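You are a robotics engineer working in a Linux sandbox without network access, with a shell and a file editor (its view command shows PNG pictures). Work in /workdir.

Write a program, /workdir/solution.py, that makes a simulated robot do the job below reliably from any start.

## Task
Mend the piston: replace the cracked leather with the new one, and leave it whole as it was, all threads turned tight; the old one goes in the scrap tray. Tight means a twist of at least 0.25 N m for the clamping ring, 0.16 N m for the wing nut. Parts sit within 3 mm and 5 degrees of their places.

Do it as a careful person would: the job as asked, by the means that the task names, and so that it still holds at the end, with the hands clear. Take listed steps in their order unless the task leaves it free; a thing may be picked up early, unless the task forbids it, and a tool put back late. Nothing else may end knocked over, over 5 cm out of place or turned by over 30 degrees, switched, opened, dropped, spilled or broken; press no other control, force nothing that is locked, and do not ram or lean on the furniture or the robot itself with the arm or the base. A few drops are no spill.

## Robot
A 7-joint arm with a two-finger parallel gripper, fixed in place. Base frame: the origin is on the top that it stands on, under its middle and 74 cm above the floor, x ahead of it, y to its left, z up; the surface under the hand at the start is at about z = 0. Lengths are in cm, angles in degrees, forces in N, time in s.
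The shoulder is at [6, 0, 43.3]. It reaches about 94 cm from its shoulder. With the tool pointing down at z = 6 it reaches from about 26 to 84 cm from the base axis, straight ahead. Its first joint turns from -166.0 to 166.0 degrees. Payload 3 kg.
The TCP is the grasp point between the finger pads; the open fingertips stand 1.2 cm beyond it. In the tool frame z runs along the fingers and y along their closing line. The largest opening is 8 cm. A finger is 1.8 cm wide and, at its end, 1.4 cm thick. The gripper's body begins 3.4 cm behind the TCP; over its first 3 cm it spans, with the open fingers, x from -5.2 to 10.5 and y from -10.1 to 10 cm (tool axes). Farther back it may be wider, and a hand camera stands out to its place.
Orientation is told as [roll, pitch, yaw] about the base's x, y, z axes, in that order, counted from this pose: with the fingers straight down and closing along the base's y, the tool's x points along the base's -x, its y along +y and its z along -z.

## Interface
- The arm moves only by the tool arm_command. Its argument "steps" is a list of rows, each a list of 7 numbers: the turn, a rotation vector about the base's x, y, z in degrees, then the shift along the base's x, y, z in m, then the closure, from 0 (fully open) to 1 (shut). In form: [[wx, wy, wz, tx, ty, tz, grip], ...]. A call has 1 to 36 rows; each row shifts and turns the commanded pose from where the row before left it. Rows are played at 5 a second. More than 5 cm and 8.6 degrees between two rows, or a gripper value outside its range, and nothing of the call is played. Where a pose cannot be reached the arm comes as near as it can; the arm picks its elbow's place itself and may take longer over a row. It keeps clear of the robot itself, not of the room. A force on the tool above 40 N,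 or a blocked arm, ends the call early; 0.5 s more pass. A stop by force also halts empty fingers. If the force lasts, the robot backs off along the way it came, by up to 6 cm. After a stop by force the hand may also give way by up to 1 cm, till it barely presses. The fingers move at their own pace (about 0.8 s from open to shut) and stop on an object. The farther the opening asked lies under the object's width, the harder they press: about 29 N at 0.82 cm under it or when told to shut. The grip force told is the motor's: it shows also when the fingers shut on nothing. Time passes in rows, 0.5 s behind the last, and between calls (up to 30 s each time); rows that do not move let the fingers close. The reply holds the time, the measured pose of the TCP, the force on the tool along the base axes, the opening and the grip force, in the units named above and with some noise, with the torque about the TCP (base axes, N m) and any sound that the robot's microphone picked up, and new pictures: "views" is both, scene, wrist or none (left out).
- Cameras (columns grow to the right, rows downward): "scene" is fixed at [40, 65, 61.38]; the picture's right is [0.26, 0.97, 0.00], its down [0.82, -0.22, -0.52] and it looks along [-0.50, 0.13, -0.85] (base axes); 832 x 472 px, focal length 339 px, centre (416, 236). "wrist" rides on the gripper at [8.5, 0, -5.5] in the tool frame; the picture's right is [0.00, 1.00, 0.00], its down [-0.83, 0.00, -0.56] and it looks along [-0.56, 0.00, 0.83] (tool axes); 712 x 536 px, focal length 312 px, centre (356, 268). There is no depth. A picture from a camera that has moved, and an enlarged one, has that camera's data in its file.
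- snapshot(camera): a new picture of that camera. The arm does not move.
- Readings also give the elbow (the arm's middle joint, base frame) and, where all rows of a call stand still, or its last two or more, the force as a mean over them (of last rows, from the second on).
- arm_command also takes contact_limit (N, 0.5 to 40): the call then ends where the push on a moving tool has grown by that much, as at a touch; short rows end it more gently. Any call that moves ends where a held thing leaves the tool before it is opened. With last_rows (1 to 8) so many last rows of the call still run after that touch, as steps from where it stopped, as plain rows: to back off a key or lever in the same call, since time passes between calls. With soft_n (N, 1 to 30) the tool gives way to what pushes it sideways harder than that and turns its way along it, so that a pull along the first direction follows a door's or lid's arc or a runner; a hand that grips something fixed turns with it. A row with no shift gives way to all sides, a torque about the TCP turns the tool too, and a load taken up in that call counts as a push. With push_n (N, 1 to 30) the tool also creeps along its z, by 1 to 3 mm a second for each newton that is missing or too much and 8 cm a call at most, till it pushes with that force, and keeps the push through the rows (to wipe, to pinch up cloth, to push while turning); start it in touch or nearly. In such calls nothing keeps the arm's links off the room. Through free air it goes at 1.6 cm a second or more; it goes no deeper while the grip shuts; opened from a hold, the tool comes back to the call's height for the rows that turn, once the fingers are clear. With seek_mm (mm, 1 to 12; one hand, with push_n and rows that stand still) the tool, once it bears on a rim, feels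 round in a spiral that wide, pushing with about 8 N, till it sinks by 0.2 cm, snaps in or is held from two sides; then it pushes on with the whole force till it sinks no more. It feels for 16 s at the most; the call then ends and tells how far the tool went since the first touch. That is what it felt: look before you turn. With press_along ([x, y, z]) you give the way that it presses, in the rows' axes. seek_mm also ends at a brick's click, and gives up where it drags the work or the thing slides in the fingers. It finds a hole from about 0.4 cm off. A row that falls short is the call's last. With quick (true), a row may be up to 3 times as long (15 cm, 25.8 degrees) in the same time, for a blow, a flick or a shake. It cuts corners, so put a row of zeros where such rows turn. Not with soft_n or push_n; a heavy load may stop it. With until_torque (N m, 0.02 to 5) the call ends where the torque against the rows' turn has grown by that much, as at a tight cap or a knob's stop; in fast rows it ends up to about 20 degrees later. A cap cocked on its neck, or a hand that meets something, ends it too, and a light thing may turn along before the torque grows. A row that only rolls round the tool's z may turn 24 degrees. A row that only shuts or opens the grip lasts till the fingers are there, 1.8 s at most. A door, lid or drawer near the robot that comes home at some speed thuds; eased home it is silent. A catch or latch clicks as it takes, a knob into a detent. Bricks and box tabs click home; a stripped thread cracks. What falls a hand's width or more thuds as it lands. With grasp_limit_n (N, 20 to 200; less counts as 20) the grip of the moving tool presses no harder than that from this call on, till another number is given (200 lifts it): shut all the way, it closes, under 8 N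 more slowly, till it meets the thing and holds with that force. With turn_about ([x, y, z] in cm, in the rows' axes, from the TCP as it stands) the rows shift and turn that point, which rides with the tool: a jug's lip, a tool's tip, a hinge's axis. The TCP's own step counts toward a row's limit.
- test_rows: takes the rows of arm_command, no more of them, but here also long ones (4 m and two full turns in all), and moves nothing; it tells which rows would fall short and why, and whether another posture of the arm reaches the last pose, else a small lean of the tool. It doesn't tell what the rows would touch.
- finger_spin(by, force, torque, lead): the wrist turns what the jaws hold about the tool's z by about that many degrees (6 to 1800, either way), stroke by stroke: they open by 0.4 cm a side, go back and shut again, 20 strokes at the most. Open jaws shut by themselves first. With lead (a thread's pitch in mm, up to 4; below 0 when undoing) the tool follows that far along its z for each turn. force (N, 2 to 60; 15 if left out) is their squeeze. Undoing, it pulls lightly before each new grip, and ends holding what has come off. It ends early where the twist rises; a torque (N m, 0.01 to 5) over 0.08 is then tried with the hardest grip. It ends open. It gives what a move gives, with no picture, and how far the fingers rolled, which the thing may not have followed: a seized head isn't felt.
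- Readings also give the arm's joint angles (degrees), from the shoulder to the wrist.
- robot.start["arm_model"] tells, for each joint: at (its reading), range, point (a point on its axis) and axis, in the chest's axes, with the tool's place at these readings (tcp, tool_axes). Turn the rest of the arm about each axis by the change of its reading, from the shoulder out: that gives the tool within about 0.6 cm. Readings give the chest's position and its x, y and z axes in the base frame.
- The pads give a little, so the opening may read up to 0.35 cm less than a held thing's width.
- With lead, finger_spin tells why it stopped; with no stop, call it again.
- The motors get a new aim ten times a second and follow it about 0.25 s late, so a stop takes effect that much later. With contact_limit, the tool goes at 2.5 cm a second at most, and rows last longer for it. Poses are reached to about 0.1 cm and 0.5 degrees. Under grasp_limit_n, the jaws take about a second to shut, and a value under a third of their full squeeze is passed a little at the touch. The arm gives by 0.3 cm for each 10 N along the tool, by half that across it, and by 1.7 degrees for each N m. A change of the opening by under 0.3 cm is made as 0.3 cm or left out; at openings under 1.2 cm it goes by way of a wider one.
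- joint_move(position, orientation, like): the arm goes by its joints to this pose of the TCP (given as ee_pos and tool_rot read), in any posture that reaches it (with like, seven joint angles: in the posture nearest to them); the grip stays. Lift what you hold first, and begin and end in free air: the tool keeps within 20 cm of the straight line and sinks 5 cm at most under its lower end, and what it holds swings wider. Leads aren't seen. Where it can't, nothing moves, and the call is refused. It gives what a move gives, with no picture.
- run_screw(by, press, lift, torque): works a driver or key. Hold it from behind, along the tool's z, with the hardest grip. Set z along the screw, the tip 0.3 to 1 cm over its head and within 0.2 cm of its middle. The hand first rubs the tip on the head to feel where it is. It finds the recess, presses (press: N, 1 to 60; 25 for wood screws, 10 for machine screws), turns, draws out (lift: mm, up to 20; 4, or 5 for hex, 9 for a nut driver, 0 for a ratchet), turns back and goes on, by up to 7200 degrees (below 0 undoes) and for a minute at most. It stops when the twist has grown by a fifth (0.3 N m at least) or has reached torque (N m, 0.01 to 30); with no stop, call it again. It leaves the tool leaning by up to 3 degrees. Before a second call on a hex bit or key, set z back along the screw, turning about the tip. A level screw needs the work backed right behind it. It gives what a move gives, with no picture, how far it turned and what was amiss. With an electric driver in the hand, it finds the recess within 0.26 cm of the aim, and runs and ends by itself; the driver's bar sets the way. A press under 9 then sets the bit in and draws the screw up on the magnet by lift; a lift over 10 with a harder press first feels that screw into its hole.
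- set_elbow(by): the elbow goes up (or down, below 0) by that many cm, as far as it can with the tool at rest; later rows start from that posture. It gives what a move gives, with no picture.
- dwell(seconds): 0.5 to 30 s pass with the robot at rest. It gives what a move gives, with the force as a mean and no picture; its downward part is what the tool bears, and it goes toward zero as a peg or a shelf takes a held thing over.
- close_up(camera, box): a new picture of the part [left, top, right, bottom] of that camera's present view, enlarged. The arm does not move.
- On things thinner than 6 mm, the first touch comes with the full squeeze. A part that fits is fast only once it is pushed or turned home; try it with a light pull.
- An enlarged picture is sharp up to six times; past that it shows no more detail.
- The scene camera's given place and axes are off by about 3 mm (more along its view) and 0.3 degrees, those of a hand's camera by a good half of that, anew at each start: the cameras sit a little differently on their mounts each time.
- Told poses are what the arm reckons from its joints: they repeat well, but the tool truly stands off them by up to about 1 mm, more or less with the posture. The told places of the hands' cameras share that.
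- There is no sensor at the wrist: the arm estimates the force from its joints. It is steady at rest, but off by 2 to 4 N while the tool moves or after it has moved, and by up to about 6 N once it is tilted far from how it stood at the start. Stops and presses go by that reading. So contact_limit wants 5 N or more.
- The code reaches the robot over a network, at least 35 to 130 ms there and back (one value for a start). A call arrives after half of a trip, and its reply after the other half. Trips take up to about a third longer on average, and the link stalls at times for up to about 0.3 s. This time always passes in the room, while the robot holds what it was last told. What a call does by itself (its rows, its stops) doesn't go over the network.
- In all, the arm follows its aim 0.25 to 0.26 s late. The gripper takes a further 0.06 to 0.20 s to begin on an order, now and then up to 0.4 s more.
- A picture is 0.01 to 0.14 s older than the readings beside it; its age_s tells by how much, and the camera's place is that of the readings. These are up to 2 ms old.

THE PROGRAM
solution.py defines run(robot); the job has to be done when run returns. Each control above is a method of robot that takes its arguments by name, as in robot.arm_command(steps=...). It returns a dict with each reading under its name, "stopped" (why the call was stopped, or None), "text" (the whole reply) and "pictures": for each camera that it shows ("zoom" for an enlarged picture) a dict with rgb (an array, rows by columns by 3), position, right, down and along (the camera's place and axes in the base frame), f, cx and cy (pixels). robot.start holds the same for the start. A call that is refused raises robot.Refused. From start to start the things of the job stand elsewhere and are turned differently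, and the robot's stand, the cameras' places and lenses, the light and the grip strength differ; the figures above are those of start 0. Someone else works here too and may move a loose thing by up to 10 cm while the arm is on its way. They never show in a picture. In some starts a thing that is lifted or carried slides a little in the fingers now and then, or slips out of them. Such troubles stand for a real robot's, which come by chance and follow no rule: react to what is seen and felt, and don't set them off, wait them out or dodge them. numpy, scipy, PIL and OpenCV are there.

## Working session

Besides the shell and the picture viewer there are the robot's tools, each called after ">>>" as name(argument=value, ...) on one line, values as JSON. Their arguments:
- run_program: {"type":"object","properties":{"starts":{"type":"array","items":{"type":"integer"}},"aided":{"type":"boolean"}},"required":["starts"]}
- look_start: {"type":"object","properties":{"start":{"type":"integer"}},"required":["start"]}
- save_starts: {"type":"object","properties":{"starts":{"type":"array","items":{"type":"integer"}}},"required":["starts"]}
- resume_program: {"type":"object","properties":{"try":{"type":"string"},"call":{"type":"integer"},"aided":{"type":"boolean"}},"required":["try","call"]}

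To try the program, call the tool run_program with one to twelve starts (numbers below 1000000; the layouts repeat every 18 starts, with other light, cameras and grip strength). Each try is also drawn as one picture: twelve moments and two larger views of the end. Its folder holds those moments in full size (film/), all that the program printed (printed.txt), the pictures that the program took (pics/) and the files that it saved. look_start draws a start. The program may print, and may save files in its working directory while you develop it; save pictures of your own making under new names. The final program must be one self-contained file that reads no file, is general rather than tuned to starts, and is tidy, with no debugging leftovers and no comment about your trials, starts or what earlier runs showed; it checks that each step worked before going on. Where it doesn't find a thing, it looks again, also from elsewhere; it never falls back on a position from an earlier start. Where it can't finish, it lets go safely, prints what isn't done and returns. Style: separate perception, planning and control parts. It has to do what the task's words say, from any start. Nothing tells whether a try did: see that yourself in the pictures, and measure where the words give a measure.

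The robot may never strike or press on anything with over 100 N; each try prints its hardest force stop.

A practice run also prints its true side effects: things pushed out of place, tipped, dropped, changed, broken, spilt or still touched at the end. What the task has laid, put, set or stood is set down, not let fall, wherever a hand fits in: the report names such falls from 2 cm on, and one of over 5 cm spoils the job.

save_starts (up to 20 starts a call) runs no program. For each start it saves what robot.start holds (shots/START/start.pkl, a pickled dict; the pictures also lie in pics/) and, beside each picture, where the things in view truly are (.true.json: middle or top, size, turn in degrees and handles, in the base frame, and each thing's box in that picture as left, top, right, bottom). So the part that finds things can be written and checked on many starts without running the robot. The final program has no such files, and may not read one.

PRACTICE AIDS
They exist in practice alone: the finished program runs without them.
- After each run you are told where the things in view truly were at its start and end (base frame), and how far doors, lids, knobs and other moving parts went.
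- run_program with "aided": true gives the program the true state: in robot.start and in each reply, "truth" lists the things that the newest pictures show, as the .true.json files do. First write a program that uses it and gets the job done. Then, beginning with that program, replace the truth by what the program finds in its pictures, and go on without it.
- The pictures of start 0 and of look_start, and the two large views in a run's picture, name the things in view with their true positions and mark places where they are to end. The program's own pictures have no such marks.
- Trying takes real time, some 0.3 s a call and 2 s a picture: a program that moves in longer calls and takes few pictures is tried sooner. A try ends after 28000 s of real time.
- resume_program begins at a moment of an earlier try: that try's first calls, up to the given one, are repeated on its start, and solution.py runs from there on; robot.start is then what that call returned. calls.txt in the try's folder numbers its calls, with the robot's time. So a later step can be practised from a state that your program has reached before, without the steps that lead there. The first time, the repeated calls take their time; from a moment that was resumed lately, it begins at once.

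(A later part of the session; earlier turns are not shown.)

```bash
cd /workdir && cat src/f_job.py
```

```text
# ----------------------------------------------------------------------------------------------
# The job
# ----------------------------------------------------------------------------------------------

@dataclass(frozen=True)
class Thread:
    pitch: float
    entry: float        # height of the part's underside where the thread takes
    arc: float          # turn of one stroke
    rate: float         # degrees a row while it runs freely
    twist: float        # what it is tightened to: the twist asked, and a margin for the reading

    @property
    def lead(self):
        return self.pitch * self.arc / 360


@dataclass(frozen=True, eq=False)
class Part:
    name: str
    shape: Shape
    seat: float         # height of its underside on the finished piston
    width: float        # opening of the fingers that hold it
    grip: float         # height of the TCP over its underside
    tilt: float = 0.0   # a tilted hand lets the rod pass in front of the palm
    setback: float = 0.0
    thread: Thread = None
    lowest: float = 0.0  # below this height it is gripped higher up, clear of what is round it
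    marks: tuple = ()
    rests: tuple = EITHER_WAY_UP

    @property
    def point(self):
        """The middle of its underside in the tool's frame, when it is held."""
        return np.array([-self.setback, 0.0, -self.grip]) @ tool_axes(0.0, self.tilt)

    @property
    def rest(self):
        """The height down to which it slides on the rod without being turned."""
        return self.thread.entry if self.thread else self.seat

    @property
    def clear_width(self):
        """An opening in which it can turn freely."""
        return min(2 * self.shape.radius + 1.7, FULL_OPENING)

    @property
    def table_width(self):
        """The opening with which it is picked off the table."""
        return min(self.width + 2.0, self.clear_width)


NUT = Part("wing nut", NUT_SHAPE, 11.8, 1.95, 1.4, thread=Thread(0.15, 12.7, 180.0, 22.5, 0.55), rests=NUT_RESTS)
WEIGHT = Part("valve weight", WEIGHT_SHAPE, 9.7, 4.0, 1.4)
RUBBER = Part("valve rubber", RUBBER_SHAPE, 9.2, 5.3, 1.25, rests=UPRIGHT)
RING = Part("clamping ring", RING_SHAPE, 6.4, 4.85, 2.3, 40.0, 0.1, Thread(0.2, 7.2, 90.0, 8.2, 0.6),
            lowest=7.2, marks=(RING_HOLES,))
OLD_LEATHER = Part("cracked leather", OLD_LEATHER_SHAPE, 6.0, 5.65, 1.8, 40.0, 0.3)
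NEW_LEATHER = replace(OLD_LEATHER, name="new leather", shape=NEW_LEATHER_SHAPE)

ROD_TOP = 13.4
OVER_ROD = ROD_TOP + 0.8
OVERVIEW = 38.0
SURE = 0.58     # the least quality of a sighting that is believed at once
FAIRLY_SURE = 0.5
DOUBT = 0.25    # how far a height that is seen may be off
BLOCKED = 7.0   # the clutter at which the fingers are sure to land on something
ATTEMPTS = 10


class Job:
    """The steps of the repair. Each starts from what it sees, so it can be tried again."""

    def __init__(self, robot):
        self.kinematics = Kinematics(robot.start)
        self.arm = Arm(robot, self.kinematics)
        self.eye = Eye(robot, self.arm)
        self.planner = Planner(self.kinematics)
        self.piston = self.tray = self.carried = self.lean_heading = self.trouble = None
        self.lying = {}
        self.sides = itertools.cycle([(-60, 60), (-85, 25), (-25, 85)])

    def steps(self):
        steps = [("find the piston, the tray and the new leather", self.look_over, ())]
        steps += [(f"take off the {part.name}", self.take_off, (part,)) for part in (NUT, WEIGHT, RUBBER, RING)]
        steps += [("put the cracked leather in the scrap tray", self.scrap, (OLD_LEATHER,))]
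        steps += [(f"fit the {part.name}", self.fit, (part,)) for part in (NEW_LEATHER, RING, RUBBER, WEIGHT, NUT)]
        return steps + [("clear the hand", self.withdraw, ())]

    def attempt(self, step, arguments):
        self.trouble = None
        for _ in range(ATTEMPTS):
            try:
                if self.trouble:
                    self.free_hand()
                self.ease_elbow()
                return step(*arguments)
            except Setback as setback:
                self.trouble = setback
        raise Unfinished(str(self.trouble))

    # Moving about

    def travel(self, goal, point=TCP):
        load = self.carried.shape.radius if self.carried else (self.arm.held_width or 0.0) / 2
        for stance in self.planner.way(self.arm.stance(point), goal, point, self.arm.opening, load):
            here = self.arm.stance(point)
            turned = math.hypot(stance.heading - here.heading, stance.tilt - here.tilt)
            if stance is goal or np.linalg.norm(stance.position - here.position) > 0.5 or turned > 20:
                self.arm.move_freely(stance, point)

    def ease_elbow(self):
        if self.piston and self.arm.wound_up:
            self.travel(self.view_stance(self.piston.position))
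            self.arm.unwind()

    def rise_clear(self, z):
        height = z - self.arm.stance().position[2]
        if height > 0:
            self.arm.rise(height)

    def near_rod(self):
        return self.piston is not None and apart(self.arm.tool.position, self.piston.position) < 6

    def free_hand(self):
        """Sets down what is carried, lets go of anything else and lifts the hand off it."""
        here = self.arm.stance()
        if self.arm.folded and (here.position[2] > 16 or not self.near_rod()):
            outward = 6 * direction(self.kinematics.bearing(here.position))
            self.arm.move(replace(here, position=here.position + outward), contact_limit=8)
        part = self.carried if self.arm.held_width else None
        self.carried = part
        if part:
            self.rise_clear(part.grip + (OVER_ROD if self.near_rod() else 4.0))
            self.park(part)
        elif self.arm.held_width and not self.near_rod():
            self.put_down_here()
        else:
            self.arm.open(FULL_OPENING if self.near_rod() else min(self.arm.opening + 1.0, FULL_OPENING))
            self.rise_clear(17.0 if self.near_rod() else 7.0)

    def put_down_here(self):
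        if self.arm.held_width:
            self.arm.lower(2.5, beyond=1.5)
        self.release()
        self.rise_clear(17.0)

    def withdraw(self):
        self.rise_clear(17.0)
        self.arm.move_freely(self.arm.stance().at(30.0))

    # Looking

    def view_stance(self, place, z=OVERVIEW):
        """The stance above a place, or as near to it as the arm comes with ease."""
        return Stance(self.planner.within_easy_reach(at_height(place, z)), self.kinematics.bearing(place), 20.0)

    def view(self, place, z=OVERVIEW):
        self.travel(self.view_stance(place, z))
        return self.eye.wide()

    def viewpoints(self, piston):
        ahead = Pose.upright(piston, self.kinematics.bearing(piston))
        return ahead.outward(np.array([(2.0, 0, 0), (8, 18, 0), (22, 0, 0), (2, -20, 0)]))

    def views(self, first=None):
        """Pictures from above the place where a thing was, then from all round the piston."""
        if first is not None:
            yield self.view(first, 26.0)
        for place in self.viewpoints(self.piston.position):
            yield self.view(place)

    def find_piston(self):
        scan = (self.view(self.kinematics.shoulder + 42 * direction(bearing)) for bearing in (20, 65, -25, -70, 110))
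        for picture in itertools.chain([self.eye.first], scan):
            pose, quality = locate(picture, PISTON, picture.on_plane(picture.centre * (1, 0.75), 0.0), 50)
            if quality > SURE:
                picture = self.view(self.viewpoints(pose.position)[0])
                pose, quality = locate(picture, PISTON, pose.position, 6)
                if quality > SURE:
                    return pose, picture
        raise Setback("the piston is not to be seen")

    def find_tray(self, pictures):
        for picture in pictures:
            tray, quality = locate_tray(picture, picture.on_plane(picture.centre, 0.0), 36)
            if quality > 0.55:
                self.tray = tray
                self.planner.note_tray(tray)
                return
        raise Setback("the scrap tray is not to be seen")

    def find(self, part, pictures):
        for picture in pictures:
            picture = picture.without(self.piston.position + STACK_HULL)
            pose, quality = locate(picture, part.shape.surrounded(WOOD), picture.on_plane(picture.centre, 0.0), 30)
            if quality > SURE:
                return self.note(part, pose)
        raise Setback(f"the {part.name} is not to be seen")

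    def note(self, part, pose):
        self.lying[part] = pose
        self.planner.note(part.name, pose.position, part.shape.radius, part.shape.height)

    def lose(self, part):
        """Forgets where a part lay, and tells that place."""
        self.planner.forget(part.name)
        return self.lying.pop(part).position

    def look_over(self):
        self.piston, picture = self.find_piston()
        self.planner.note_piston(self.piston.position)
        pictures = [picture] + [self.view(place) for place in self.viewpoints(self.piston.position)[1:]]
        self.planner.survey = Survey(pictures, self.piston.position)
        self.find_tray(itertools.chain(pictures, self.views()))
        self.find(NEW_LEATHER, itertools.chain(pictures, self.views()))
        self.lean_heading = self.planner.tilted_stroke(self.on_axis(RING.lowest), RING.tilt, RING.point,
                                                       RING.thread.arc + 40) + 20
        self.measure_piston()

    def measure_piston(self):
        """Finds the piston's axis, the way its wings stand, and how the camera sits on the hand."""
        def picture_from(z, heading, tilt):
            self.travel(Stance(self.on_axis(z), heading, tilt))
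            return self.eye.close(self.on_axis(10.7), 4.8)

        pictures = [picture_from(18.0, self.lean_heading, RING.tilt)]
        self.piston, quality = locate(pictures[0], STACK, self.piston.position, 1.5)
        if quality < SURE:
            raise Setback("the piston does not look as it should")
        start = self.planner.half_turn(self.piston.position, self.piston.yaw)
        pictures += [picture_from(z, start + turned, 0.0) for z, turned in ((16.5, 180), (18.0, 90), (16.5, 0))]
        self.arm.lower(13.4)
        pictures.append(self.eye.close(self.on_axis(11.5), 4.0))
        self.rise_clear(16.5)
        self.piston, self.eye.mount = calibrate(pictures, self.piston)

    def on_axis(self, z):
        return self.piston.position + z * UP

    def height_on_rod(self, part):
        """The height at which the part is seen on the piston's rod; None if it is not there."""
        first = self.arm.heading if self.near_rod() else self.lean_heading
        for heading in (first, first + (100 if first < self.kinematics.bearing(self.piston.position) + 45 else -100)):
            self.travel(Stance(self.on_axis(17.5), heading, 0.0))
            picture = self.eye.close(self.on_axis((part.seat + ROD_TOP) / 2 + 0.5), 5.0)
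            pose, quality = locate_on_rod(picture, part.shape, self.piston.position,
                                          np.arange(part.seat - 0.3, ROD_TOP + 0.1, 0.06))
            if quality > SURE:
                if part.shape.winged:
                    self.piston = Pose.upright(self.piston.position, pose.yaw)
                return pose.position[2] - self.piston.position[2]
        return None

    def held_point(self, part):
        """Where the middle of the carried part's underside is in the tool's frame, and how far the part leans."""
        expected = Pose.upright(self.arm.tool.outward(part.point), self.arm.heading)
        picture = self.eye.close(expected.outward(part.shape.middle), part.shape.radius + 1.2)
        pose, quality = locate_held(picture, part.shape, expected)
        return (self.arm.tool.inward(pose.position), pose.lean) if quality > FAIRLY_SURE else (part.point, 0.0)

    # Taking parts off the piston and putting them on

    def stroke_stance(self, part, z, screwing_on):
        """The stance in which the hand takes hold of a part that is on the rod at that height."""
        if part.tilt:
            heading = self.lean_heading - (part.thread.arc / 2 if part.thread else 0.0)
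        else:
            heading = self.planner.half_turn(self.piston.position, self.piston.yaw)
        if screwing_on and part.thread:
            heading += part.thread.arc
        return Stance(self.on_axis(max(z, part.lowest)), heading, part.tilt)

    def take_hold(self, part, stance):
        self.arm.open(part.clear_width)
        self.travel(stance.at(OVER_ROD + 0.6), part.point)
        if self.arm.lower(stance.position[2], part.point) > stance.position[2] + 0.3:
            raise Setback(f"the hand met something on its way to the {part.name}")
        self.arm.move_freely(stance, part.point)
        self.close_on(part)

    def close_on(self, part, hold=None):
        if not (self.arm.grip(hold.width - 0.45, 1.0) if hold else self.arm.grip(part.width, 0.35)):
            raise Setback(f"the fingers did not get hold of the {part.name}")

    def regrip(self, part, z, heading):
        self.arm.open(part.clear_width)
        self.arm.move_freely(Stance(self.on_axis(max(z, part.lowest)), heading, part.tilt), part.point,
                             rate=part.thread.rate)
        self.close_on(part)

    def screw(self, part, angle, press=0.0, **options):
        """Turns the gripped part along its thread; a positive angle undoes it."""
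        stance = self.arm.stance(part.point).raised(part.thread.pitch * angle / 360 - press)
        return self.arm.move(replace(stance, heading=stance.heading + angle), part.point,
                             rate=part.thread.rate, **options)

    def lift_off(self, part, z):
        self.take_hold(part, self.stroke_stance(part, z, False))
        if part.thread:
            self.unscrew(part, z)
        self.carried = part
        self.rise_clear(OVER_ROD + part.grip + 0.4)

    def unscrew(self, part, z):
        thread, start = part.thread, self.arm.heading
        if z > thread.entry - DOUBT and self.arm.comes_up():
            return
        while z < thread.entry + 2 * DOUBT:
            if self.screw(part, thread.arc):
                raise Setback(f"the {part.name} does not turn")
            z += thread.lead
            if z > thread.entry - DOUBT and self.arm.comes_up():
                return
            self.regrip(part, min(z, thread.entry), start)
        raise Setback(f"the {part.name} does not come off")

    def slide_on(self, part):
        """Brings the carried part down the rod as far as it goes without turning."""
        rest = self.on_axis(part.rest)
        stance = self.stroke_stance(part, OVER_ROD + 0.4, True)
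        self.travel(stance, part.point)
        for _ in range(2):
            point, lean = self.held_point(part)
            if lean > 5 or np.linalg.norm(point - part.point) > 0.7:
                raise Setback(f"the {part.name} sits badly in the fingers")
            self.arm.move_freely(stance.at(OVER_ROD), point)
            for _ in range(4):
                if self.arm.lower(rest[2], point, step=0.25, beyond=0.8) < rest[2] + DOUBT:
                    return
                self.arm.feel_for_hole()
            self.rise_clear(OVER_ROD + part.grip + 0.4)
            self.arm.move_freely(stance, part.point)
        raise Setback(f"the {part.name} does not go over the rod")

    def screw_down(self, part, z):
        """Turns the gripped part down its thread until it is tight; it is at this height or above."""
        thread, start = part.thread, self.arm.heading
        for stroke in range(math.ceil((z - part.seat + 3 * DOUBT) / thread.lead)):
            free_run = np.clip(360 * (z - part.seat) / thread.pitch - 40, 0, thread.arc)
            if free_run:
                self.screw(part, -free_run, 0.0 if stroke else 0.1, until_torque=0.7)
            if self.tighten(part, start - thread.arc):
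                return
            if not stroke and self.arm.comes_up():
                self.carried = part
                raise Setback(f"the {part.name} has not taken its thread")
            z -= thread.lead
            self.regrip(part, max(z, part.seat), start)
        raise Setback(f"the {part.name} does not come tight")

    def tighten(self, part, end):
        """Turns on in small steps, at most to this heading. Tells whether the part came tight.

        The reading drifts as the arm moves, so the twist is taken as what it falls by on letting go.
        """
        slack, felt = None, 0.0
        while self.arm.heading > end + 0.5:
            easy = slack is not None and self.arm.twist - slack < 0.12 and felt < 0.25
            self.screw(part, -min(5.0 if easy else 2.5, self.arm.heading - end))
            twist = self.arm.twist
            if slack is not None and twist - slack < 0.7 * part.thread.twist:
                slack = min(slack, twist)
                continue
            self.arm.open(self.arm.opening + 1.0)
            slack = self.arm.twist
            felt = twist - slack
            if felt > part.thread.twist:
                return True
            self.close_on(part)
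        return False

    # Parts on the table

    def table_stance(self, part, pose):
        headings = self.planner.headings(pose.position, 7.5)
        if part.shape.winged:
            headings = [yaw for yaw in pose.yaw + span(360, 180) if headings[0] - 10 <= yaw <= headings[-1] + 10]
        stances = [Stance(pose.position, heading, part.tilt) for heading in headings]
        costs = np.array([self.planner.clutter(stance.tool(part.point), part.table_width)
                          + 0.002 * abs(stance.heading - self.lean_heading) for stance in stances])
        costs[costs > BLOCKED] = np.inf
        return self.planner.choose(stances, part.point, part.table_width, (part.name,), costs)

    def park(self, part):
        for place in self.planner.parking_places(self.piston.position)[:60:4]:
            stance = self.table_stance(part, Pose.upright(place, self.piston.yaw))
            if stance:
                break
        else:
            raise Unfinished(f"there is no room to put down the {part.name}")
        self.travel(stance.raised(4.0), part.point)
        point, _ = self.held_point(part)
        if self.arm.lower(0.0, point, beyond=1.0) > 0.8:
            self.planner.note(f"something at {place.round()}", place, 4.0, 3.0)
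            raise Setback(f"something is in the way of the {part.name}")
        self.note(part, Pose.upright(at_height(self.arm.tool.outward(point), 0), stance.heading))
        self.release()
        self.arm.rise(4.0)

    def release(self, by=1.2):
        self.carried = None
        self.arm.open(min(self.arm.opening + by, FULL_OPENING))

    def pick_up(self, part):
        for look in range(4):
            if part not in self.lying:
                self.recover(part)
            elif (self.trouble and not look) or not self.table_stance(part, self.lying[part]):
                self.recover(part, self.lose(part))
            stance = self.table_stance(part, self.lying[part])
            self.arm.open(part.table_width)
            self.travel(stance.raised(4.0), part.point)
            picture = self.eye.close(stance.position + part.shape.middle, part.shape.radius + 2.0)
            pose, quality = locate(picture, part.shape, stance.position, 1.5)
            turned = wrapped(pose.yaw - stance.heading, 180) if part.shape.winged else 0.0
            if quality > SURE:
                self.note(part, pose)
                if abs(turned) < 15:
                    break
            else:
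                self.find(part, self.views(self.lose(part)))
        else:
            raise Setback(f"the {part.name} is never where it was seen")
        self.arm.move_freely(Stance(pose.position + 3.0 * UP, stance.heading + turned, part.tilt), part.point)
        self.reach_down(part, 0.0, part.point, 0.3)
        self.close_on(part)
        self.carried = part
        self.arm.rise(3.5)
        self.lose(part)

    def reach_down(self, part, z, point, leeway):
        if self.arm.lower(z, point, step=0.25) > z + leeway:
            self.planner.survey.mark_taken(self.planner.fingertips(self.arm.tool, self.arm.opening))
            raise Setback(f"the hand met something on its way to the {part.name}")

    def tray_stance(self, part):
        """A stance for laying the part in the tray; the hand is tilted less, to clear the tray's rim."""
        places = self.tray.outward(grid(span(2.4, 1.2), span(1.4, 1.4), [TRAY_FLOOR + 0.6]).reshape(-1, 3))
        stances = [Stance(place, heading, tilt) for place in places for tilt in (18.0, 24.0, 30.0)
                   for heading in self.planner.headings(place, 12)]
        costs = np.array([0.12 * apart(stance.position, self.tray.position) + 0.02 * (part.tilt - stance.tilt)
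                          + 0.002 * abs(stance.heading - self.arm.heading) for stance in stances])
        stance = self.planner.choose(stances, part.point, part.width + 0.7, (), costs, enough=1.0)
        if not stance:
            raise Setback("the hand cannot get at the scrap tray")
        return stance

    def lay_in_tray(self, part):
        headings = self.planner.headings(self.tray.position, 10)
        above = self.tray.position + 16 * UP
        lookouts = [Stance(above + 9 * direction(heading), heading, 30.0) for heading in headings]
        lookout = self.planner.choose(lookouts, part.point, part.width, (),
                                      0.01 * np.abs(headings - self.tray_stance(part).heading))
        if lookout:
            self.travel(lookout, part.point)
        self.find_tray(itertools.chain([self.eye.wide()], self.views(self.tray.position)))
        stance = self.tray_stance(part)
        self.travel(stance.raised(3.5), part.point)
        if self.arm.lower(stance.position[2] + 0.3, part.point, beyond=2.0) > stance.position[2] + 1.1:
            raise Setback("the hand met something over the scrap tray")
        self.release(0.6)
        self.arm.rise(5.0)

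    def in_tray(self, part):
        self.find_tray(self.views(self.tray.position))
        spots = colour_spots([self.eye.close(self.tray.position, 10.0)], part.shape, self.tray.position, 9)
        inside = len(spots) and (np.abs(self.tray.inward(spots[0])[:2]) < TRAY_HALF - 2.3).all()
        if inside:
            self.note(part, Pose.upright(at_height(spots[0], TRAY_FLOOR)))
        return inside

    # Parts that have gone astray

    def masked(self, picture):
        """The picture without the piston and the parts whose places are known."""
        for part, pose in self.lying.items():
            picture = picture.without(pose.outward(part.shape.points))
        return picture.without(self.piston.position + STACK_HULL)

    def look_closely(self, part, place):
        """The pose of a part that lies near the place any way up, seen from two sides, and its quality."""
        stances = [Stance(at_height(place, 16.5) + ahead * direction(heading), heading, tilt)
                   for heading in self.planner.headings(place, 10) for tilt, ahead in ((0.0, -3), (25.0, 9))]
        pictures = []
        for side in next(self.sides):
            wanted = azimuth(self.piston.position - place) + side
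            costs = np.array([0.03 * abs(wrapped(stance.heading - wanted)) + 0.1 * stance.tilt for stance in stances])
            stance = self.planner.choose(stances, TCP, FULL_OPENING, (), costs, enough=1.0)
            if not stance:
                return None, 0.0
            self.travel(stance)
            pictures.append(self.masked(self.eye.close(at_height(place, 1.5), 6.0)))
        pose, quality = locate_astray(pictures, part.shape.all_round(part.marks), place, part.rests)
        was_bare = self.planner.survey.bare(pose.position[None])[0] > 1
        return pose, quality + 0.1 * was_bare

    def search(self, part, last_seen):
        """The pose of a part that may lie anywhere: it is looked for where it was, then wherever its colour shows."""
        def places():
            if last_seen is not None:
                yield last_seen
            spots = colour_spots(list(map(self.masked, self.views())), part.shape, self.piston.position, 45)
            yield from spots[self.planner.survey.room(spots) > 1.5][:4]

        self.arm.open()
        sightings = [(None, FAIRLY_SURE)]
        for place in places():
            sightings.append(self.look_closely(part, place))
            if sightings[-1][1] > SURE:
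                break
        pose, _ = max(sightings, key=lambda item: item[1])
        if not pose:
            raise Setback(f"the {part.name} is not to be seen")
        return pose

    def grip_as_it_lies(self, part, pose):
        holds = list(self.planner.holds(part.shape, pose))
        stances, costs = [hold.stance for hold in holds], np.array([hold.cost for hold in holds])
        stance = self.planner.choose(stances, TCP, part.table_width, ("piston's foot",), costs, enough=1.0)
        if not stance:
            raise Setback(f"the hand cannot get at the {part.name}")
        hold = next(hold for hold in holds if hold.stance is stance)
        self.arm.open(hold.width + 1.4)
        self.travel(stance.raised(4.0))
        self.reach_down(part, stance.position[2], TCP, hold.leeway)
        self.close_on(part, hold)
        return hold

    def set_right(self, part, pose):
        """Moves a part to a free place and puts it down as nearly upright as the hand can turn it. Tells the place."""
        tilt = self.grip_as_it_lies(part, pose).release_tilt
        held = self.arm.tool.inward(pose.outward(part.shape.points))
        z = self.planner.touchdown(tilt, held) + 0.1
        self.arm.rise(4.0)
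        stances = [Stance(at_height(place, z), heading, tilt)
                   for place in self.planner.parking_places(self.piston.position)[:60:6]
                   for heading in self.planner.headings(place, 15)]
        costs = np.array([self.planner.clutter(stance.tool(TCP), part.width) + 0.002 * index
                          + 0.002 * abs(stance.heading - self.arm.heading) for index, stance in enumerate(stances)])
        if stances and tilt > 40:
            second_grips = [replace(stance.at(1.6), tilt=self.planner.HOLDS[0][0]) for stance in stances]
            costs += self.planner.assess(second_grips, TCP, part.table_width)[1].clip(max=4)
        stance = self.planner.choose(stances, TCP, part.clear_width, (), costs)
        if not stance:
            raise Setback(f"there is no room to put down the {part.name}")
        self.travel(stance.raised(3.0))
        self.arm.lower(z, step=0.25)
        place = self.arm.tool.outward(held.mean(0))
        self.arm.open()
        self.arm.rise(5.0)
        return place

    def recover(self, part, place=None):
        """Finds a part that has gone astray and sees to it that it lies upright where it can be picked up."""
        for _ in range(5):
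            pose = self.search(part, place)
            self.ease_elbow()
            flat = Pose.upright(at_height(pose.position, 0), pose.yaw)
            if pose.lean < 4 and pose.position[2] < 0.3 and self.table_stance(part, flat):
                return self.note(part, flat)
            place = self.set_right(part, pose)
        raise Setback(f"the {part.name} does not come to lie upright")

    # The steps

    def take_off(self, part):
        z = self.height_on_rod(part)
        if z:
            self.lift_off(part, z)
            self.park(part)
        elif part not in self.lying:
            self.recover(part)

    def scrap(self, part):
        z = self.height_on_rod(part)
        if z:
            self.lift_off(part, z)
        elif not isinstance(self.trouble, Slipped) and self.in_tray(part):
            return
        else:
            self.pick_up(part)
        self.lay_in_tray(part)
        if not self.in_tray(part):
            raise Setback(f"the {part.name} is not in the tray")

    def fit(self, part):
        z = None if part in self.lying else self.height_on_rod(part)
        if z and z < part.rest + DOUBT:
            if part.thread:
                self.take_hold(part, self.stroke_stance(part, z, True))
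                self.screw_down(part, z - DOUBT / 2)
        else:
            if z:
                self.lift_off(part, z)
            else:
                self.pick_up(part)
            self.slide_on(part)
            self.carried = None
            if part.thread:
                self.screw_down(part, part.rest)
        self.arm.open(part.clear_width)
        self.rise_clear(17.5)
        z = self.height_on_rod(part)
        if not z or z > part.seat + DOUBT:
            raise Setback(f"the {part.name} is not on its seat")


def run(robot):
    job = Job(robot)
    steps = job.steps()
    for index, (_, step, arguments) in enumerate(steps):
        try:
            job.attempt(step, arguments)
        except (Unfinished, robot.Refused) as trouble:
            print(f"Stopped because {trouble}. Not done: " + "; ".join(name for name, _, _ in steps[index:]) + ".")
            for way_out in (job.free_hand, job.put_down_here):
                with contextlib.suppress(Setback, Unfinished, robot.Refused):
                    way_out()
                    break
            return
    print("The piston has its new leather, and the cracked one is in the scrap tray.")
```

```bash
cd /workdir && ls runs | tail -15 && cat dev/hook.py && cat dev/stress3.py && cat build.sh && cat dev/ctx.sh
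```

```text
039_start67
039_start75
039_start76
039_start77
039_start78
040_start12
040_start67
040_start76
040_start77
040_start79
040_start80
040_start81
040_start82
040_start83
040_start84


# ---- development hook
import pickle as _pk, time as _time, traceback as _tb
_log=open('log.txt','w'); _T={}; _S=dict(n=0,call=0,job=None,shot=None)
def _p(*a): print(*a,file=_log); _log.flush()
def _r(x,n=2): return np.round(np.array(x,float),n).tolist()
def _tr(name):
    t=_T.get(name)
    return '' if not t or 'centre' not in t else f"{t['centre']} yaw {t.get('yaw')} tilt {t.get('tilt')}"
class _Proxy:
    def __init__(s,r): s.r=r; s.start=r.start; s.Refused=r.Refused; s._truth(r.start)
    def _truth(s,rep):
        job=_S['job']
        for t in rep.get('truth',[]):
            o=_T.get(t['name']); c=lambda t:np.array(t.get('centre',t.get('top')),float)
            busy=job and job.arm.closure==1 and np.linalg.norm(c(t)-job.arm.tool.position)<25 and t['name']==_S.get('part')
            if o and not busy and np.linalg.norm(c(o)-c(t))>0.6: _p('  !!MOVED',t['name'],c(o),'->',c(t),'tilt',t.get('tilt'))
            _T[t['name']]=t
    def __getattr__(s,name):
        def f(**kw):
            rep=getattr(s.r,name)(**kw); _S['call']+=1; s._truth(rep)
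            if name=='joint_move': _p('  ELBOW',rep['text'][-300:].replace('\n',' | '))
            if 'ee_pos' in rep and name!='snapshot':
                import sys
                fr=sys._getframe(1); st=[]
                while fr and len(st)<4:
                    if fr.f_code.co_name not in ('_play','g','move','_work_fingers','attempt','run','_run'): st.append(fr.f_code.co_name)
                    fr=fr.f_back
                x=''; t=_T.get(_S.get('part'))
                if t and 'centre' in t and kw.get('steps') and kw['steps'][0][6]==1:
                    R=Rotation.from_euler('xyz',rep['tool_rot'],degrees=True).as_matrix()@FINGERS_DOWN
                    x=f"held {_r(R.T@(np.array(t['centre'])-rep['ee_pos']))} z{t['centre'][2]} y{t['yaw']} t{t['tilt']}"
                snd=[l for l in rep['text'].split('\n') if 'sound' in l or 'heard' in l]
                _p(_S['call'],'<'.join(st[:3]),'t',rep['t'],rep['ee_pos'],rep['tool_rot'],'F',rep['contact_force'],'Mz',rep['moment'][2],'w',rep['gripper_width'],'J',[round(a) for a in rep['joint angles']],x,'!!SHORT' if any(k.startswith('out of') for k in rep) else '',(rep['stopped'] or '')[8:70],*snd)
            else: _S['shot']=rep['pictures'].get('zoom') or rep['pictures'].get('wrist')
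            return rep
        return f
_pinit=Picture.__init__
def _init(s,shot,tool,opening,mount,wood=None):
    _pinit(s,shot,tool,opening,mount,wood); s._src=(shot,opening,wood); s._truth=dict(_T); s._call=_S['call']
Picture.__init__=_init
def _wrap(name):
    fn=globals()[name]
    def g(picture,*a):
        t0=_time.process_time(); out=fn(picture,*a); pose,q=out[:2]; more=[]
        if isinstance(picture,list): picture,*more=picture[::-1]
        nm='scrap tray' if name=='locate_tray' else next((p.name for p in (NUT,WEIGHT,RUBBER,RING,OLD_LEATHER,NEW_LEATHER) if hasattr(a[0],'faces') and p.shape.bodies==a[0].bodies and p.shape.faces[0][1]==a[0].faces[0][1]),'piston')
        t=picture._truth.get(nm); e=''
        if t and 'centre' in t and nm!='scrap tray':
            e=f"err {_r(pose.outward(UP*t['size'][2]/2)-t['centre'])} true tilt {t['tilt']} yaw {t['yaw']}"
        _p(f'  SEE {name} {nm} q {q:.2f} at {_r(pose.position)} yaw {pose.yaw:.0f} lean {pose.lean:.1f} {e} pic {picture._call} {_time.process_time()-t0:.1f}s')
        shot=dict(picture._src[0]); shot['rgb']=cv2.imencode('.png',shot['rgb'])[1]
        job=_S['job']
        _pk.dump(dict(tag=name,name=nm,pic=shot,tool=(picture.tool.position,picture.tool.axes),opening=picture._src[1],wood=picture._src[2],mount=picture.mount,truth=picture._truth,
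                      found=(pose.position,pose.axes,q),lying={p.name:(x.position,x.axes) for p,x in job.lying.items()},
                      more=[dict(pic=dict(m._src[0],rgb=cv2.imencode('.png',m._src[0]['rgb'])[1]),tool=(m.tool.position,m.tool.axes),opening=m._src[1]) for m in more],piston=None if job.piston is None else job.piston.position,args=[(x.position,x.axes) if isinstance(x,Pose) else x for x in a if not isinstance(x,Shape)]),
                 open(f"cap_{picture._call:03d}_{name}_{nm.split()[-1] if 'leather' not in nm else nm.split()[0]}.pkl",'wb'))
        return out
    globals()[name]=g
for _n in [n for n in list(globals()) if n.startswith('locate')]: _wrap(_n)
_jinit=Job.__init__
def _ji(s,robot): _jinit(s,robot); _S['job']=s
Job.__init__=_ji
_att=Job.attempt
def _attempt(s,step,arguments):
    def g(*a):
        _S['part']=a[0].name if a else None; _p('STEP',step.__name__,_S['part'])
        return step(*a)
    _att(s,g,arguments)
    if step.__name__=='look_over': _pk.dump(dict(bare=s.planner.survey._to_not_bare,corner=s.planner.survey.corner),open('survey.pkl','wb'))
    if not arguments and s.piston: _p('  piston',_r(s.piston.position),round(s.piston.yaw,1),'mount',_r(s.eye.mount),'lean',s.lean_heading)
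Job.attempt=_attempt
_sinit=Setback.__init__
def _si(s,*a):
    _sinit(s,*a); _p('  !!SETBACK',*a,_tr(_S.get('part'))); print('setback',_S['call'],*a)
Setback.__init__=_si
_run=run
def run(robot):
    try: _run(_Proxy(robot))
    except Exception: _p(_tb.format_exc()); print(_tb.format_exc()[-900:])

# ---- stress experiment: the whole job, with parts let go of in mid-air as if they had slipped
_trav=Job.travel
def _travel(s,goal,point=TCP):
    if 'rng' not in _S and s.eye.mount.any():
        _S['rng']=rng=np.random.default_rng(int(abs(s.eye.mount[3])*1e6))
        names=[p.name for p in (WEIGHT,RUBBER,RING,OLD_LEATHER,NEW_LEATHER)]
        _S['todo']={n:int(rng.integers(0,2)) for n in [NUT.name,*rng.choice(names,2,replace=False)]}
    part=s.carried; todo=_S.get('todo',{})
    if part and part.name in todo and s.arm.held_width:
        if todo[part.name]>0 and 'leather' not in part.name: todo[part.name]-=1; return _trav(s,goal,point)
        del todo[part.name]; rng=_S['rng']; here=s.arm.stance(point)
        way=s.planner.way(here,goal,point,s.arm.opening,part.shape.radius)
        z=max(w.position[2] for w in way); s.arm.move_freely(here.at(z),point)
        mid=here.at(z).toward(goal.at(z),rng.uniform(0.2,0.8))
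        if part is NUT: mid=replace(mid,tilt=rng.uniform(15,45),heading=s.lean_heading,position=mid.position+2*UP)
        _trav(s,mid,point); s.arm.open(min(s.arm.opening+1.2,8)); s.robot.dwell(seconds=2); s.arm.grip(99,0); s.view(s.piston.position)
        t=_T[part.name]; print('drop',part.name,_r(np.array(t['centre'])-s.piston.position,1),'t',t['tilt'],'call',_S['call']); _p('DROP',part.name,t)
        raise Slipped('let go')
    _trav(s,goal,point)
Job.travel=_travel
_ji2=Job.__init__
def _ji3(s,robot): _ji2(s,robot); s.robot=robot
Job.__init__=_ji3
#!/bin/bash
cd /workdir; cat src/[a-z]_*.py > solution.py
[ "$1" = final ] || cat dev/hook.py >> solution.py
python3 -c "import solution" && wc -l solution.py
#!/bin/bash
# ctx.sh run pattern before after
grep -E -m${5:-1} -B$3 -A$4 "$2" runs/$1/log.txt | sed -E 's/the force on the tool/F/; s/ t [0-9.]+ / /; s/, /,/g; s/J \[[^]]*\] //; s/move_freely/mf/; s/; the comm.*//; s/changed by as.*/chg/' | cut -c1-215
```

```bash
cd /workdir && grep -n -i "setback\|out of reach\|STRESS" runs/040_start81*/log.txt | head -40; wc -l runs/040_start81*/log.txt
```

```text
141:  !!SETBACK let go [42.3, 21.2, 1.3] yaw 5.0 tilt 180
174:  !!SETBACK the hand met something on its way to the valve rubber [42.3, 21.2, 1.3] yaw 5.0 tilt 180
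322:  !!SETBACK let go [39.6, 15.6, 1.4] yaw 83.0 tilt 0
585:  !!SETBACK let go [28.4, 12.1, 1.2] yaw -168.0 tilt 0
616:  !!SETBACK the arm was held up: the pose is out of reach [28.4, 12.1, 1.2] yaw -168.0 tilt 0
643:  !!SETBACK the arm was held up: the pose is out of reach [32.5, 17.3, 23.1] yaw -87.0 tilt 0
645:  !!SETBACK the arm was held up: the pose is out of reach [38.9, 11.3, 22.8] yaw -137.0 tilt 0
647:  !!SETBACK the arm was held up: the pose is out of reach [40.2, 10.1, 22.7] yaw -148.0 tilt 1
649:  !!SETBACK the arm was held up: the pose is out of reach [41.4, 9.0, 22.5] yaw -158.0 tilt 1
651:  !!SETBACK the arm was held up: the pose is out of reach [42.3, 8.1, 22.2] yaw -165.0 tilt 2
653:  !!SETBACK the arm was held up: the pose is out of reach [42.7, 7.7, 22.1] yaw -169.0 tilt 1
655:  !!SETBACK the arm was held up: the pose is out of reach [43.1, 7.4, 22.0] yaw -172.0 tilt 1
657:  !!SETBACK the arm was held up: the pose is out of reach [43.3, 7.1, 21.9] yaw -174.0 tilt 2
659:  !!SETBACK the arm was held up: the pose is out of reach [43.5, 6.9, 21.7] yaw -176.0 tilt 2
664 runs/040_start81/log.txt
```

```bash
cd /workdir && sed -n 586,664p runs/040_start81/log.txt | sed -E 's/ t [0-9.]+ / /; s/, /,/g; s/move_freely/mf/; s/F \[[^]]*\] Mz [-0-9.]+ //' | cut -c1-190
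```

```text
582 open<free_hand<_attempt [37.09,22.98,37.94] [0.2,20.1,36.6] w 7.99 J [23,-12,13,138,3,75,-3]   
STEP fit wing nut
583 mf<travel<_travel [37.12,22.97,17.49] [-0.1,0.1,36.6] w 7.99 J [23,8,12,158,-8,14,5]   
  SEE locate_on_rod wing nut q 0.46 at [37.07,22.94,11.42] yaw 42 lean 0.0 err [8.67,10.84,11.42] true tilt 0 yaw -168.0 pic 584 0.0s
585 mf<travel<_travel [37.08,22.98,17.45] [0.0,-0.1,136.6] w 7.99 J [4,10,29,158,-18,15,-88]   
586 mf<travel<_travel [37.08,22.97,17.45] [0.0,-0.1,136.4] w 7.99 J [4,10,28,158,-18,15,-87]   
  SEE locate_on_rod wing nut q 0.46 at [37.07,22.94,11.45] yaw 133 lean 0.0 err [8.67,10.84,11.45] true tilt 0 yaw -168.0 pic 587 0.1s
588 open<search<recover [37.08,22.97,17.45] [0.0,-0.1,136.4] w 7.99 J [4,10,28,158,-18,15,-87]   
589 mf<travel<_travel [37.0,22.93,38.0] [0.0,-0.1,136.4] w 7.99 J [7,-28,29,152,16,54,-113]   
590 mf<travel<_travel [38.77,24.14,37.96] [-0.1,20.0,36.2] w 7.99 J [-25,-17,59,134,13,76,-12]   
591 mf<travel<_travel [38.76,24.07,37.98] [-0.1,20.0,36.2] w 7.99 J [-25,-17,58,134,13,76,-12]   
593 mf<travel<_travel [32.8,42.15,37.94] [0.0,20.0,57.7] w 7.99 J [-9,18,71,115,-15,80,12]   
594 mf<travel<_travel [32.81,42.13,38.06] [0.0,19.9,57.7] w 7.99 J [-9,18,71,115,-15,80,12]   
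596 mf<travel<_travel [54.79,35.99,38.01] [0.2,20.0,36.5] w 7.99 J [-3,36,52,88,-23,90,15]   
597 mf<travel<_travel [54.78,35.99,38.0] [0.0,19.9,36.5] w 7.99 J [-3,36,52,88,-23,90,16]   
599 mf<travel<_travel [50.52,7.98,37.95] [0.2,20.1,10.1] w 7.99 J [-38,-2,48,125,1,76,-1]   
600 mf<travel<_travel [50.54,8.03,37.96] [0.0,20.1,10.1] w 7.99 J [-38,-2,48,125,1,76,-1]   
602 mf<travel<_travel [36.33,7.31,38.04] [0.1,25.0,-31.2] w 7.99 J [-38,-34,40,149,31,84,13]   
603 mf<travel<_travel [36.25,7.29,16.53] [-0.1,25.3,-30.9] w 7.99 J [-44,11,50,158,11,36,27]   
605 mf<travel<_travel [30.25,20.74,16.53] [-0.4,24.9,78.8] w 7.99 J [-17,17,58,154,-42,47,0]   
606 mf<travel<_travel [30.24,20.74,16.52] [-0.3,24.9,78.6] w 7.99 J [-17,17,58,154,-41,47,0]   
  SEE locate_astray wing nut q 0.82 at [28.48,12.09,0.14] yaw -168 lean 0.0 err [0.08,-0.01,0.14] true tilt 0 yaw -168.0 pic 607 9.1s
608 mf<travel<_travel [30.25,20.72,38.03] [0.2,24.9,79.0] w 7.99 J [-3,-36,48,149,9,76,-48]   
609 mf<travel<_travel [37.16,22.98,38.03] [0.0,19.9,36.2] w 7.99 J [-20,-21,54,137,15,77,-14]   
610 mf<travel<_travel [37.05,22.92,38.01] [0.0,19.8,36.4] w 7.99 J [-20,-22,54,137,15,77,-14]   
  ELBOW [0.3,19.8,36.5] | contact_force: [-0.9,-1.7,-0.2] | moment: [0.22,-0.03,0.11] | gripper_width: 7.99 | grasp_force: 0.0 | joint angles: [34.9,-12.4,1.4,137.8,0.5,74.4,-0.5] | elbow: [
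611 unwind<ease_elbow<recover [37.04,22.97,37.96] [0.3,19.8,36.5] w 7.99 J [35,-12,1,138,0,74,0]   
612 open<pick_up<fit [37.04,22.96,37.96] [0.0,19.7,36.4] w 4.0 J [35,-12,2,138,0,74,0]   
613 mf<travel<_travel [28.47,12.06,38.06] [-0.1,-0.4,12.4] w 4.0 J [27,-56,1,172,1,64,15]   
614 mf<travel<_travel [28.53,12.03,29.97] [-0.3,0.2,12.3] w 4.0 J [77,-73,-63,174,-61,77,59]  !!SHORT 
  !!SETBACK the arm was held up: the pose is out of reach [28.4,12.1,1.2] yaw -168.0 tilt 0
615 free_hand<_attempt<<module> [33.77,14.92,29.89] [-0.3,0.2,12.3] w 4.0 J [90,-65,-70,164,-63,72,61]   
616 open<free_hand<_attempt [33.8,14.88,29.9] [-0.3,0.1,12.3] w 5.0 J [90,-65,-70,164,-63,72,61]   
617 mf<travel<_travel [33.75,14.84,37.95] [-0.2,0.1,12.3] w 5.0 J [89,-69,-56,158,-51,82,59]   
618 mf<travel<_travel [37.05,22.97,38.08] [0.0,20.1,36.6] w 5.0 J [121,-54,-72,134,-40,93,38]   
619 mf<travel<_travel [37.09,22.92,37.98] [-0.1,19.9,36.4] w 5.0 J [121,-54,-72,134,-40,92,38]   
  ELBOW [-0.1,19.9,36.4] | contact_force: [-1.8,-1.3,-2.1] | moment: [0.17,-0.08,0.06] | gripper_width: 5.0 | grasp_force: 0.1 | joint angles: [36.2,-12.4,0.2,137.7,-0.1,74.6,0.0] | elbow: [
620 unwind<ease_elbow<_attempt [37.07,22.88,38.01] [-0.1,19.9,36.4] w 5.0 J [36,-12,0,138,0,75,0]   
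STEP fit wing nut
621 open<search<recover [37.08,22.87,38.01] [-0.1,19.9,36.4] w 7.99 J [36,-12,0,138,0,74,0]   
622 mf<travel<_travel [36.27,16.53,37.98] [0.0,24.9,29.2] w 7.99 J [32,-16,-3,142,-1,80,0]   
623 mf<travel<_travel [36.32,16.53,16.39] [-0.1,25.0,29.3] w 7.99 J [31,12,-2,148,0,44,-1]   
625 mf<travel<_travel [36.31,16.53,18.0] [-0.1,24.8,29.3] w 7.99 J [31,10,-2,149,0,46,0]   
626 mf<travel<_travel [30.15,21.01,18.0] [0.0,25.1,79.4] w 7.99 J [39,6,6,156,-21,42,-15]   
627 mf<travel<_travel [30.17,20.91,16.55] [0.1,25.2,79.2] w 7.99 J [39,8,6,155,-23,40,-14]   
  SEE locate_astray wing nut q 0.85 at [28.45,12.06,-0.06] yaw 12 lean 0.0 err [0.05,-0.04,-0.06] true tilt 0 yaw -168.0 pic 628 10.4s
629 open<pick_up<fit [30.16,20.92,16.55] [0.1,25.1,79.2] w 4.0 J [39,8,6,155,-23,40,-14]   
630 mf<travel<_travel [28.43,11.99,16.6] [0.1,0.1,12.0] w 4.0 J [137,25,-83,172,80,25,-37]   
631 mf<travel<_travel [28.44,12.02,5.38] [0.0,0.1,12.5] w 4.0 J [107,50,-44,158,117,37,-60]   
  SEE locate wing nut q 0.80 at [28.44,12.09,0.0] yaw 13 lean 0.0 err [0.04,-0.01,-0.0] true tilt 0 yaw -168.0 pic 632 0.1s
633 mf<pick_up<fit [28.53,12.13,4.36] [0.1,0.2,12.5] w 4.0 J [106,52,-43,157,118,38,-61]   
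634 lower<reach_down<pick_up [28.47,12.15,1.91] [0.1,0.2,13.0] w 4.0 J [104,58,-40,154,122,40,-62]   
635 lower<reach_down<pick_up [28.49,12.17,1.43] [0.1,0.1,13.0] w 4.0 J [104,58,-39,153,123,40,-63]   
636 grip<close_on<pick_up [28.49,12.18,1.42] [-0.3,-0.1,13.0] w 1.96 J [104,58,-39,153,123,40,-62] held [0.08,0.04,0.22] z1.2 y-167.0 t0  
637 rise<pick_up<fit [28.42,12.14,4.94] [-0.3,-0.1,13.0] w 1.96 J [106,51,-44,158,118,37,-61] held [0.13,-0.01,0.24] z4.7 y-167.0 t0  
638 mf<travel<_travel [28.4,12.12,23.33] [-0.1,-0.1,13.1] w 1.96 J [-48,11,84,152,156,-29,-136] held [0.1,0.0,0.23] z23.1 y-167.0 t0  
639 mf<travel<_travel [32.52,17.34,23.26] [-0.3,-0.4,92.9] w 1.96 J [-18,17,60,141,152,-32,-209] held [0.04,0.02,0.16] z23.1 y-87.0 t0 !!SHORT 
  !!SETBACK the arm was held up: the pose is out of reach [32.5,17.3,23.1] yaw -87.0 tilt 0
640 mf<travel<_travel [38.99,11.39,23.06] [-0.3,-0.5,42.8] w 1.96 J [-8,16,32,134,164,-33,-186] held [0.13,-0.0,0.26] z22.8 y-137.0 t0 !!SHORT 
  !!SETBACK the arm was held up: the pose is out of reach [38.9,11.3,22.8] yaw -137.0 tilt 0
641 mf<travel<_travel [40.23,10.16,22.89] [-0.1,-1.0,32.0] w 1.96 J [-9,17,30,132,164,-33,-179] held [0.06,-0.03,0.19] z22.7 y-148.0 t1 !!SHORT 
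  !!SETBACK the arm was held up: the pose is out of reach [40.2,10.1,22.7] yaw -148.0 tilt 1
642 mf<travel<_travel [41.43,9.0,22.73] [0.0,-1.2,22.2] w 1.96 J [-9,18,27,131,165,-33,-172] held [0.03,0.01,0.23] z22.5 y-158.0 t1 !!SHORT 
  !!SETBACK the arm was held up: the pose is out of reach [41.4,9.0,22.5] yaw -158.0 tilt 1
643 mf<travel<_travel [42.36,8.11,22.45] [0.2,-1.7,15.1] w 1.96 J [-9,19,26,130,165,-32,-167] held [0.07,0.01,0.25] z22.2 y-165.0 t2 !!SHORT 
  !!SETBACK the arm was held up: the pose is out of reach [42.3,8.1,22.2] yaw -165.0 tilt 2
644 mf<travel<_travel [42.82,7.73,22.33] [-0.2,-1.6,11.1] w 1.96 J [-8,20,25,129,164,-33,-163] held [0.13,-0.01,0.23] z22.1 y-169.0 t1 !!SHORT 
  !!SETBACK the arm was held up: the pose is out of reach [42.7,7.7,22.1] yaw -169.0 tilt 1
645 mf<travel<_travel [43.21,7.37,22.24] [-0.2,-1.6,8.6] w 1.96 J [-8,20,24,128,164,-33,-161] held [0.11,0.05,0.24] z22.0 y-172.0 t1 !!SHORT 
  !!SETBACK the arm was held up: the pose is out of reach [43.1,7.4,22.0] yaw -172.0 tilt 1
646 mf<travel<_travel [43.41,7.07,22.14] [0.1,-1.6,5.9] w 1.96 J [-9,20,24,128,164,-33,-159] held [0.11,0.04,0.24] z21.9 y-174.0 t2 !!SHORT 
  !!SETBACK the arm was held up: the pose is out of reach [43.3,7.1,21.9] yaw -174.0 tilt 2
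647 mf<travel<_travel [43.62,6.91,21.93] [0.1,-1.6,4.6] w 1.96 J [-9,21,24,128,164,-33,-158] held [0.13,-0.0,0.23] z21.7 y-176.0 t2 !!SHORT 
  !!SETBACK the arm was held up: the pose is out of reach [43.5,6.9,21.7] yaw -176.0 tilt 2
648 lower<put_down_here<<module> [43.65,6.91,4.45] [0.1,-1.7,4.6] w 1.96 J [4,44,14,124,138,-15,-130] held [0.06,-0.01,0.25] z4.2 y-176.0 t2  
649 lower<put_down_here<<module> [43.66,6.92,2.94] [0.1,-1.7,4.6] w 1.96 J [6,46,12,123,138,-13,-129] held [0.07,-0.02,0.24] z2.7 y-176.0 t2  
650 lower<put_down_here<<module> [43.66,6.95,1.43] [0.1,-1.7,4.6] w 1.96 J [8,48,11,122,137,-12,-127] held [0.07,-0.05,0.23] z1.2 y-176.0 t1  in row 25: the force on the tool changed by as m
651 open<release<put_down_here [43.66,6.95,1.42] [0.1,-1.7,4.6] w 3.15 J [8,48,11,122,137,-12,-127]   
652 rise<rise_clear<put_down_here [43.65,6.91,17.08] [0.1,-1.7,4.6] w 3.15 J [-15,29,34,129,146,-29,-140]   
```

```bash
cd /workdir && grep -n "SETBACK" runs/040_start83/log.txt | cut -c1-150; dev/ctx.sh 040_start83 "held the hand back" 8 14
```

```text
232:  !!SETBACK something held the hand back as it rose [47.0, 18.0, 8.6] yaw 84.0 tilt 0
234:  !!SETBACK something held the hand back as it rose [47.0, 18.0, 8.6] yaw 84.0 tilt 0
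236:  !!SETBACK something held the hand back as it rose [46.9, 18.1, 8.8] yaw 84.0 tilt 8
238:  !!SETBACK the part slipped from the fingers [46.9, 18.0, 8.8] yaw 88.0 tilt 7
312:  !!SETBACK let go [59.7, 17.7, 0.9] yaw -3.0 tilt 0
523:  !!SETBACK let go [48.1, 6.0, 0.8] yaw 20.0 tilt 0
594:  !!SETBACK let go [49.7, 5.2, 1.2] yaw 32.0 tilt 180
222 comes_up<unscrew<lift_off [47.04,18.03,9.33] [0.3,39.9,69.9] F [7.6,5.3,-12.6] Mz 0.27 w 4.79 held [-0.44,0.02,0.59] z8.6 y-5.0 t0  
223 comes_up<unscrew<lift_off [47.05,18.03,9.33] [0.3,39.9,69.9] F [3.5,2.9,1.6] Mz 0.33 w 4.79 held [-0.43,0.03,0.59] z8.6 y-5.0 t0  
224 open<regrip<unscrew [46.92,18.05,9.33] [0.3,39.9,69.9] F [-0.2,2.1,1.1] Mz 0.2 w 6.59   
225 mf<regrip<unscrew [47.0,17.91,9.28] [0.1,40.1,-20.5] F [0.9,1.3,-2.4] Mz 0.33 w 6.59   
226 grip<close_on<regrip [47.02,17.95,9.27] [0.2,40.1,-20.4] F [0.8,1.4,-2.4] Mz 0.27 w 4.79 held [-0.4,0.04,0.54] z8.6 y-6.0 t0  
227 screw<unscrew<lift_off [46.94,17.99,9.29] [-0.3,39.9,69.4] F [0.5,1.3,1.2] Mz 0.21 w 4.79 held [-0.47,-0.05,0.51] z8.6 y84.0 t0  
228 comes_up<unscrew<lift_off [46.94,17.98,9.62] [-0.2,40.0,69.5] F [0.2,1.9,-1.0] Mz 0.09 w 4.79 held [-0.47,0.05,0.55] z8.9 y85.0 t0  
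229 rise<rise_clear<lift_off [47.02,17.97,11.09] [0.1,39.7,69.7] F [1.7,1.8,-2.2] Mz 0.07 w 4.73 held [-1.61,0.03,1.9] z8.6 y84.0 t0  in row 6: F chg
  !!SETBACK something held the hand back as it rose [47.0,18.0,8.6] yaw 84.0 tilt 0
230 rise<rise_clear<free_hand [46.99,17.96,11.18] [-0.2,39.7,69.5] F [0.7,1.7,-0.4] Mz 0.05 w 4.73 held [-1.68,0.01,1.96] z8.6 y84.0 t0  in row 3: F chg
  !!SETBACK something held the hand back as it rose [47.0,18.0,8.6] yaw 84.0 tilt 0
231 rise<rise_clear<free_hand [47.55,17.91,11.62] [-1.1,39.4,69.1] F [18.7,-5.1,6.5] Mz 0.32 w 3.08 held [-1.75,0.72,2.2] z8.8 y84.0 t8  in row 4: F chg
  !!SETBACK something held the hand back as it rose [46.9,18.1,8.8] yaw 84.0 tilt 8
232 rise<rise_clear<free_hand [47.76,17.9,11.64] [-1.2,39.4,69.1] F [-1.0,1.2,0.8] Mz 0.28 w 2.72 held [-1.64,0.89,2.31] z8.8 y88.0 t7  in row 3: F chg
  !!SETBACK the part slipped from the fingers [46.9,18.0,8.8] yaw 88.0 tilt 7
233 open<free_hand<_attempt [47.77,17.9,11.64] [-1.1,39.4,69.2] F [-0.5,1.5,1.1] Mz 0.22 w 8.0   
234 rise<rise_clear<free_hand [47.78,17.92,17.06] [-1.2,39.4,69.2] F [-0.7,1.8,1.0] Mz 0.42 w 8.0   
STEP take_off clamping ring
235 mf<travel<_travel [47.75,17.78,17.5] [-1.0,-0.4,69.2] F [-0.7,1.2,0.0] Mz 0.2 w 8.0   
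236 mf<travel<_travel [47.41,17.91,17.47] [-0.4,-0.3,69.2] F [-0.4,1.3,0.6] Mz 0.12 w 8.0   
  SEE locate_on_rod clamping ring q 0.81 at [46.94,17.96,7.19] yaw 0 lean 0.0 err [-0.06,-0.04,-0.01] true tilt 0 yaw 88.0 pic 237 0.0s
238 open<take_hold<lift_off [47.41,17.9,17.46] [-0.4,-0.3,69.2] F [-0.4,1.3,0.5] Mz 0.11 w 6.59   
239 mf<travel<_travel [47.23,17.9,17.92] [-0.2,39.8,-20.6] F [0.6,0.2,-2.0] Mz 0.15 w 6.59   
```

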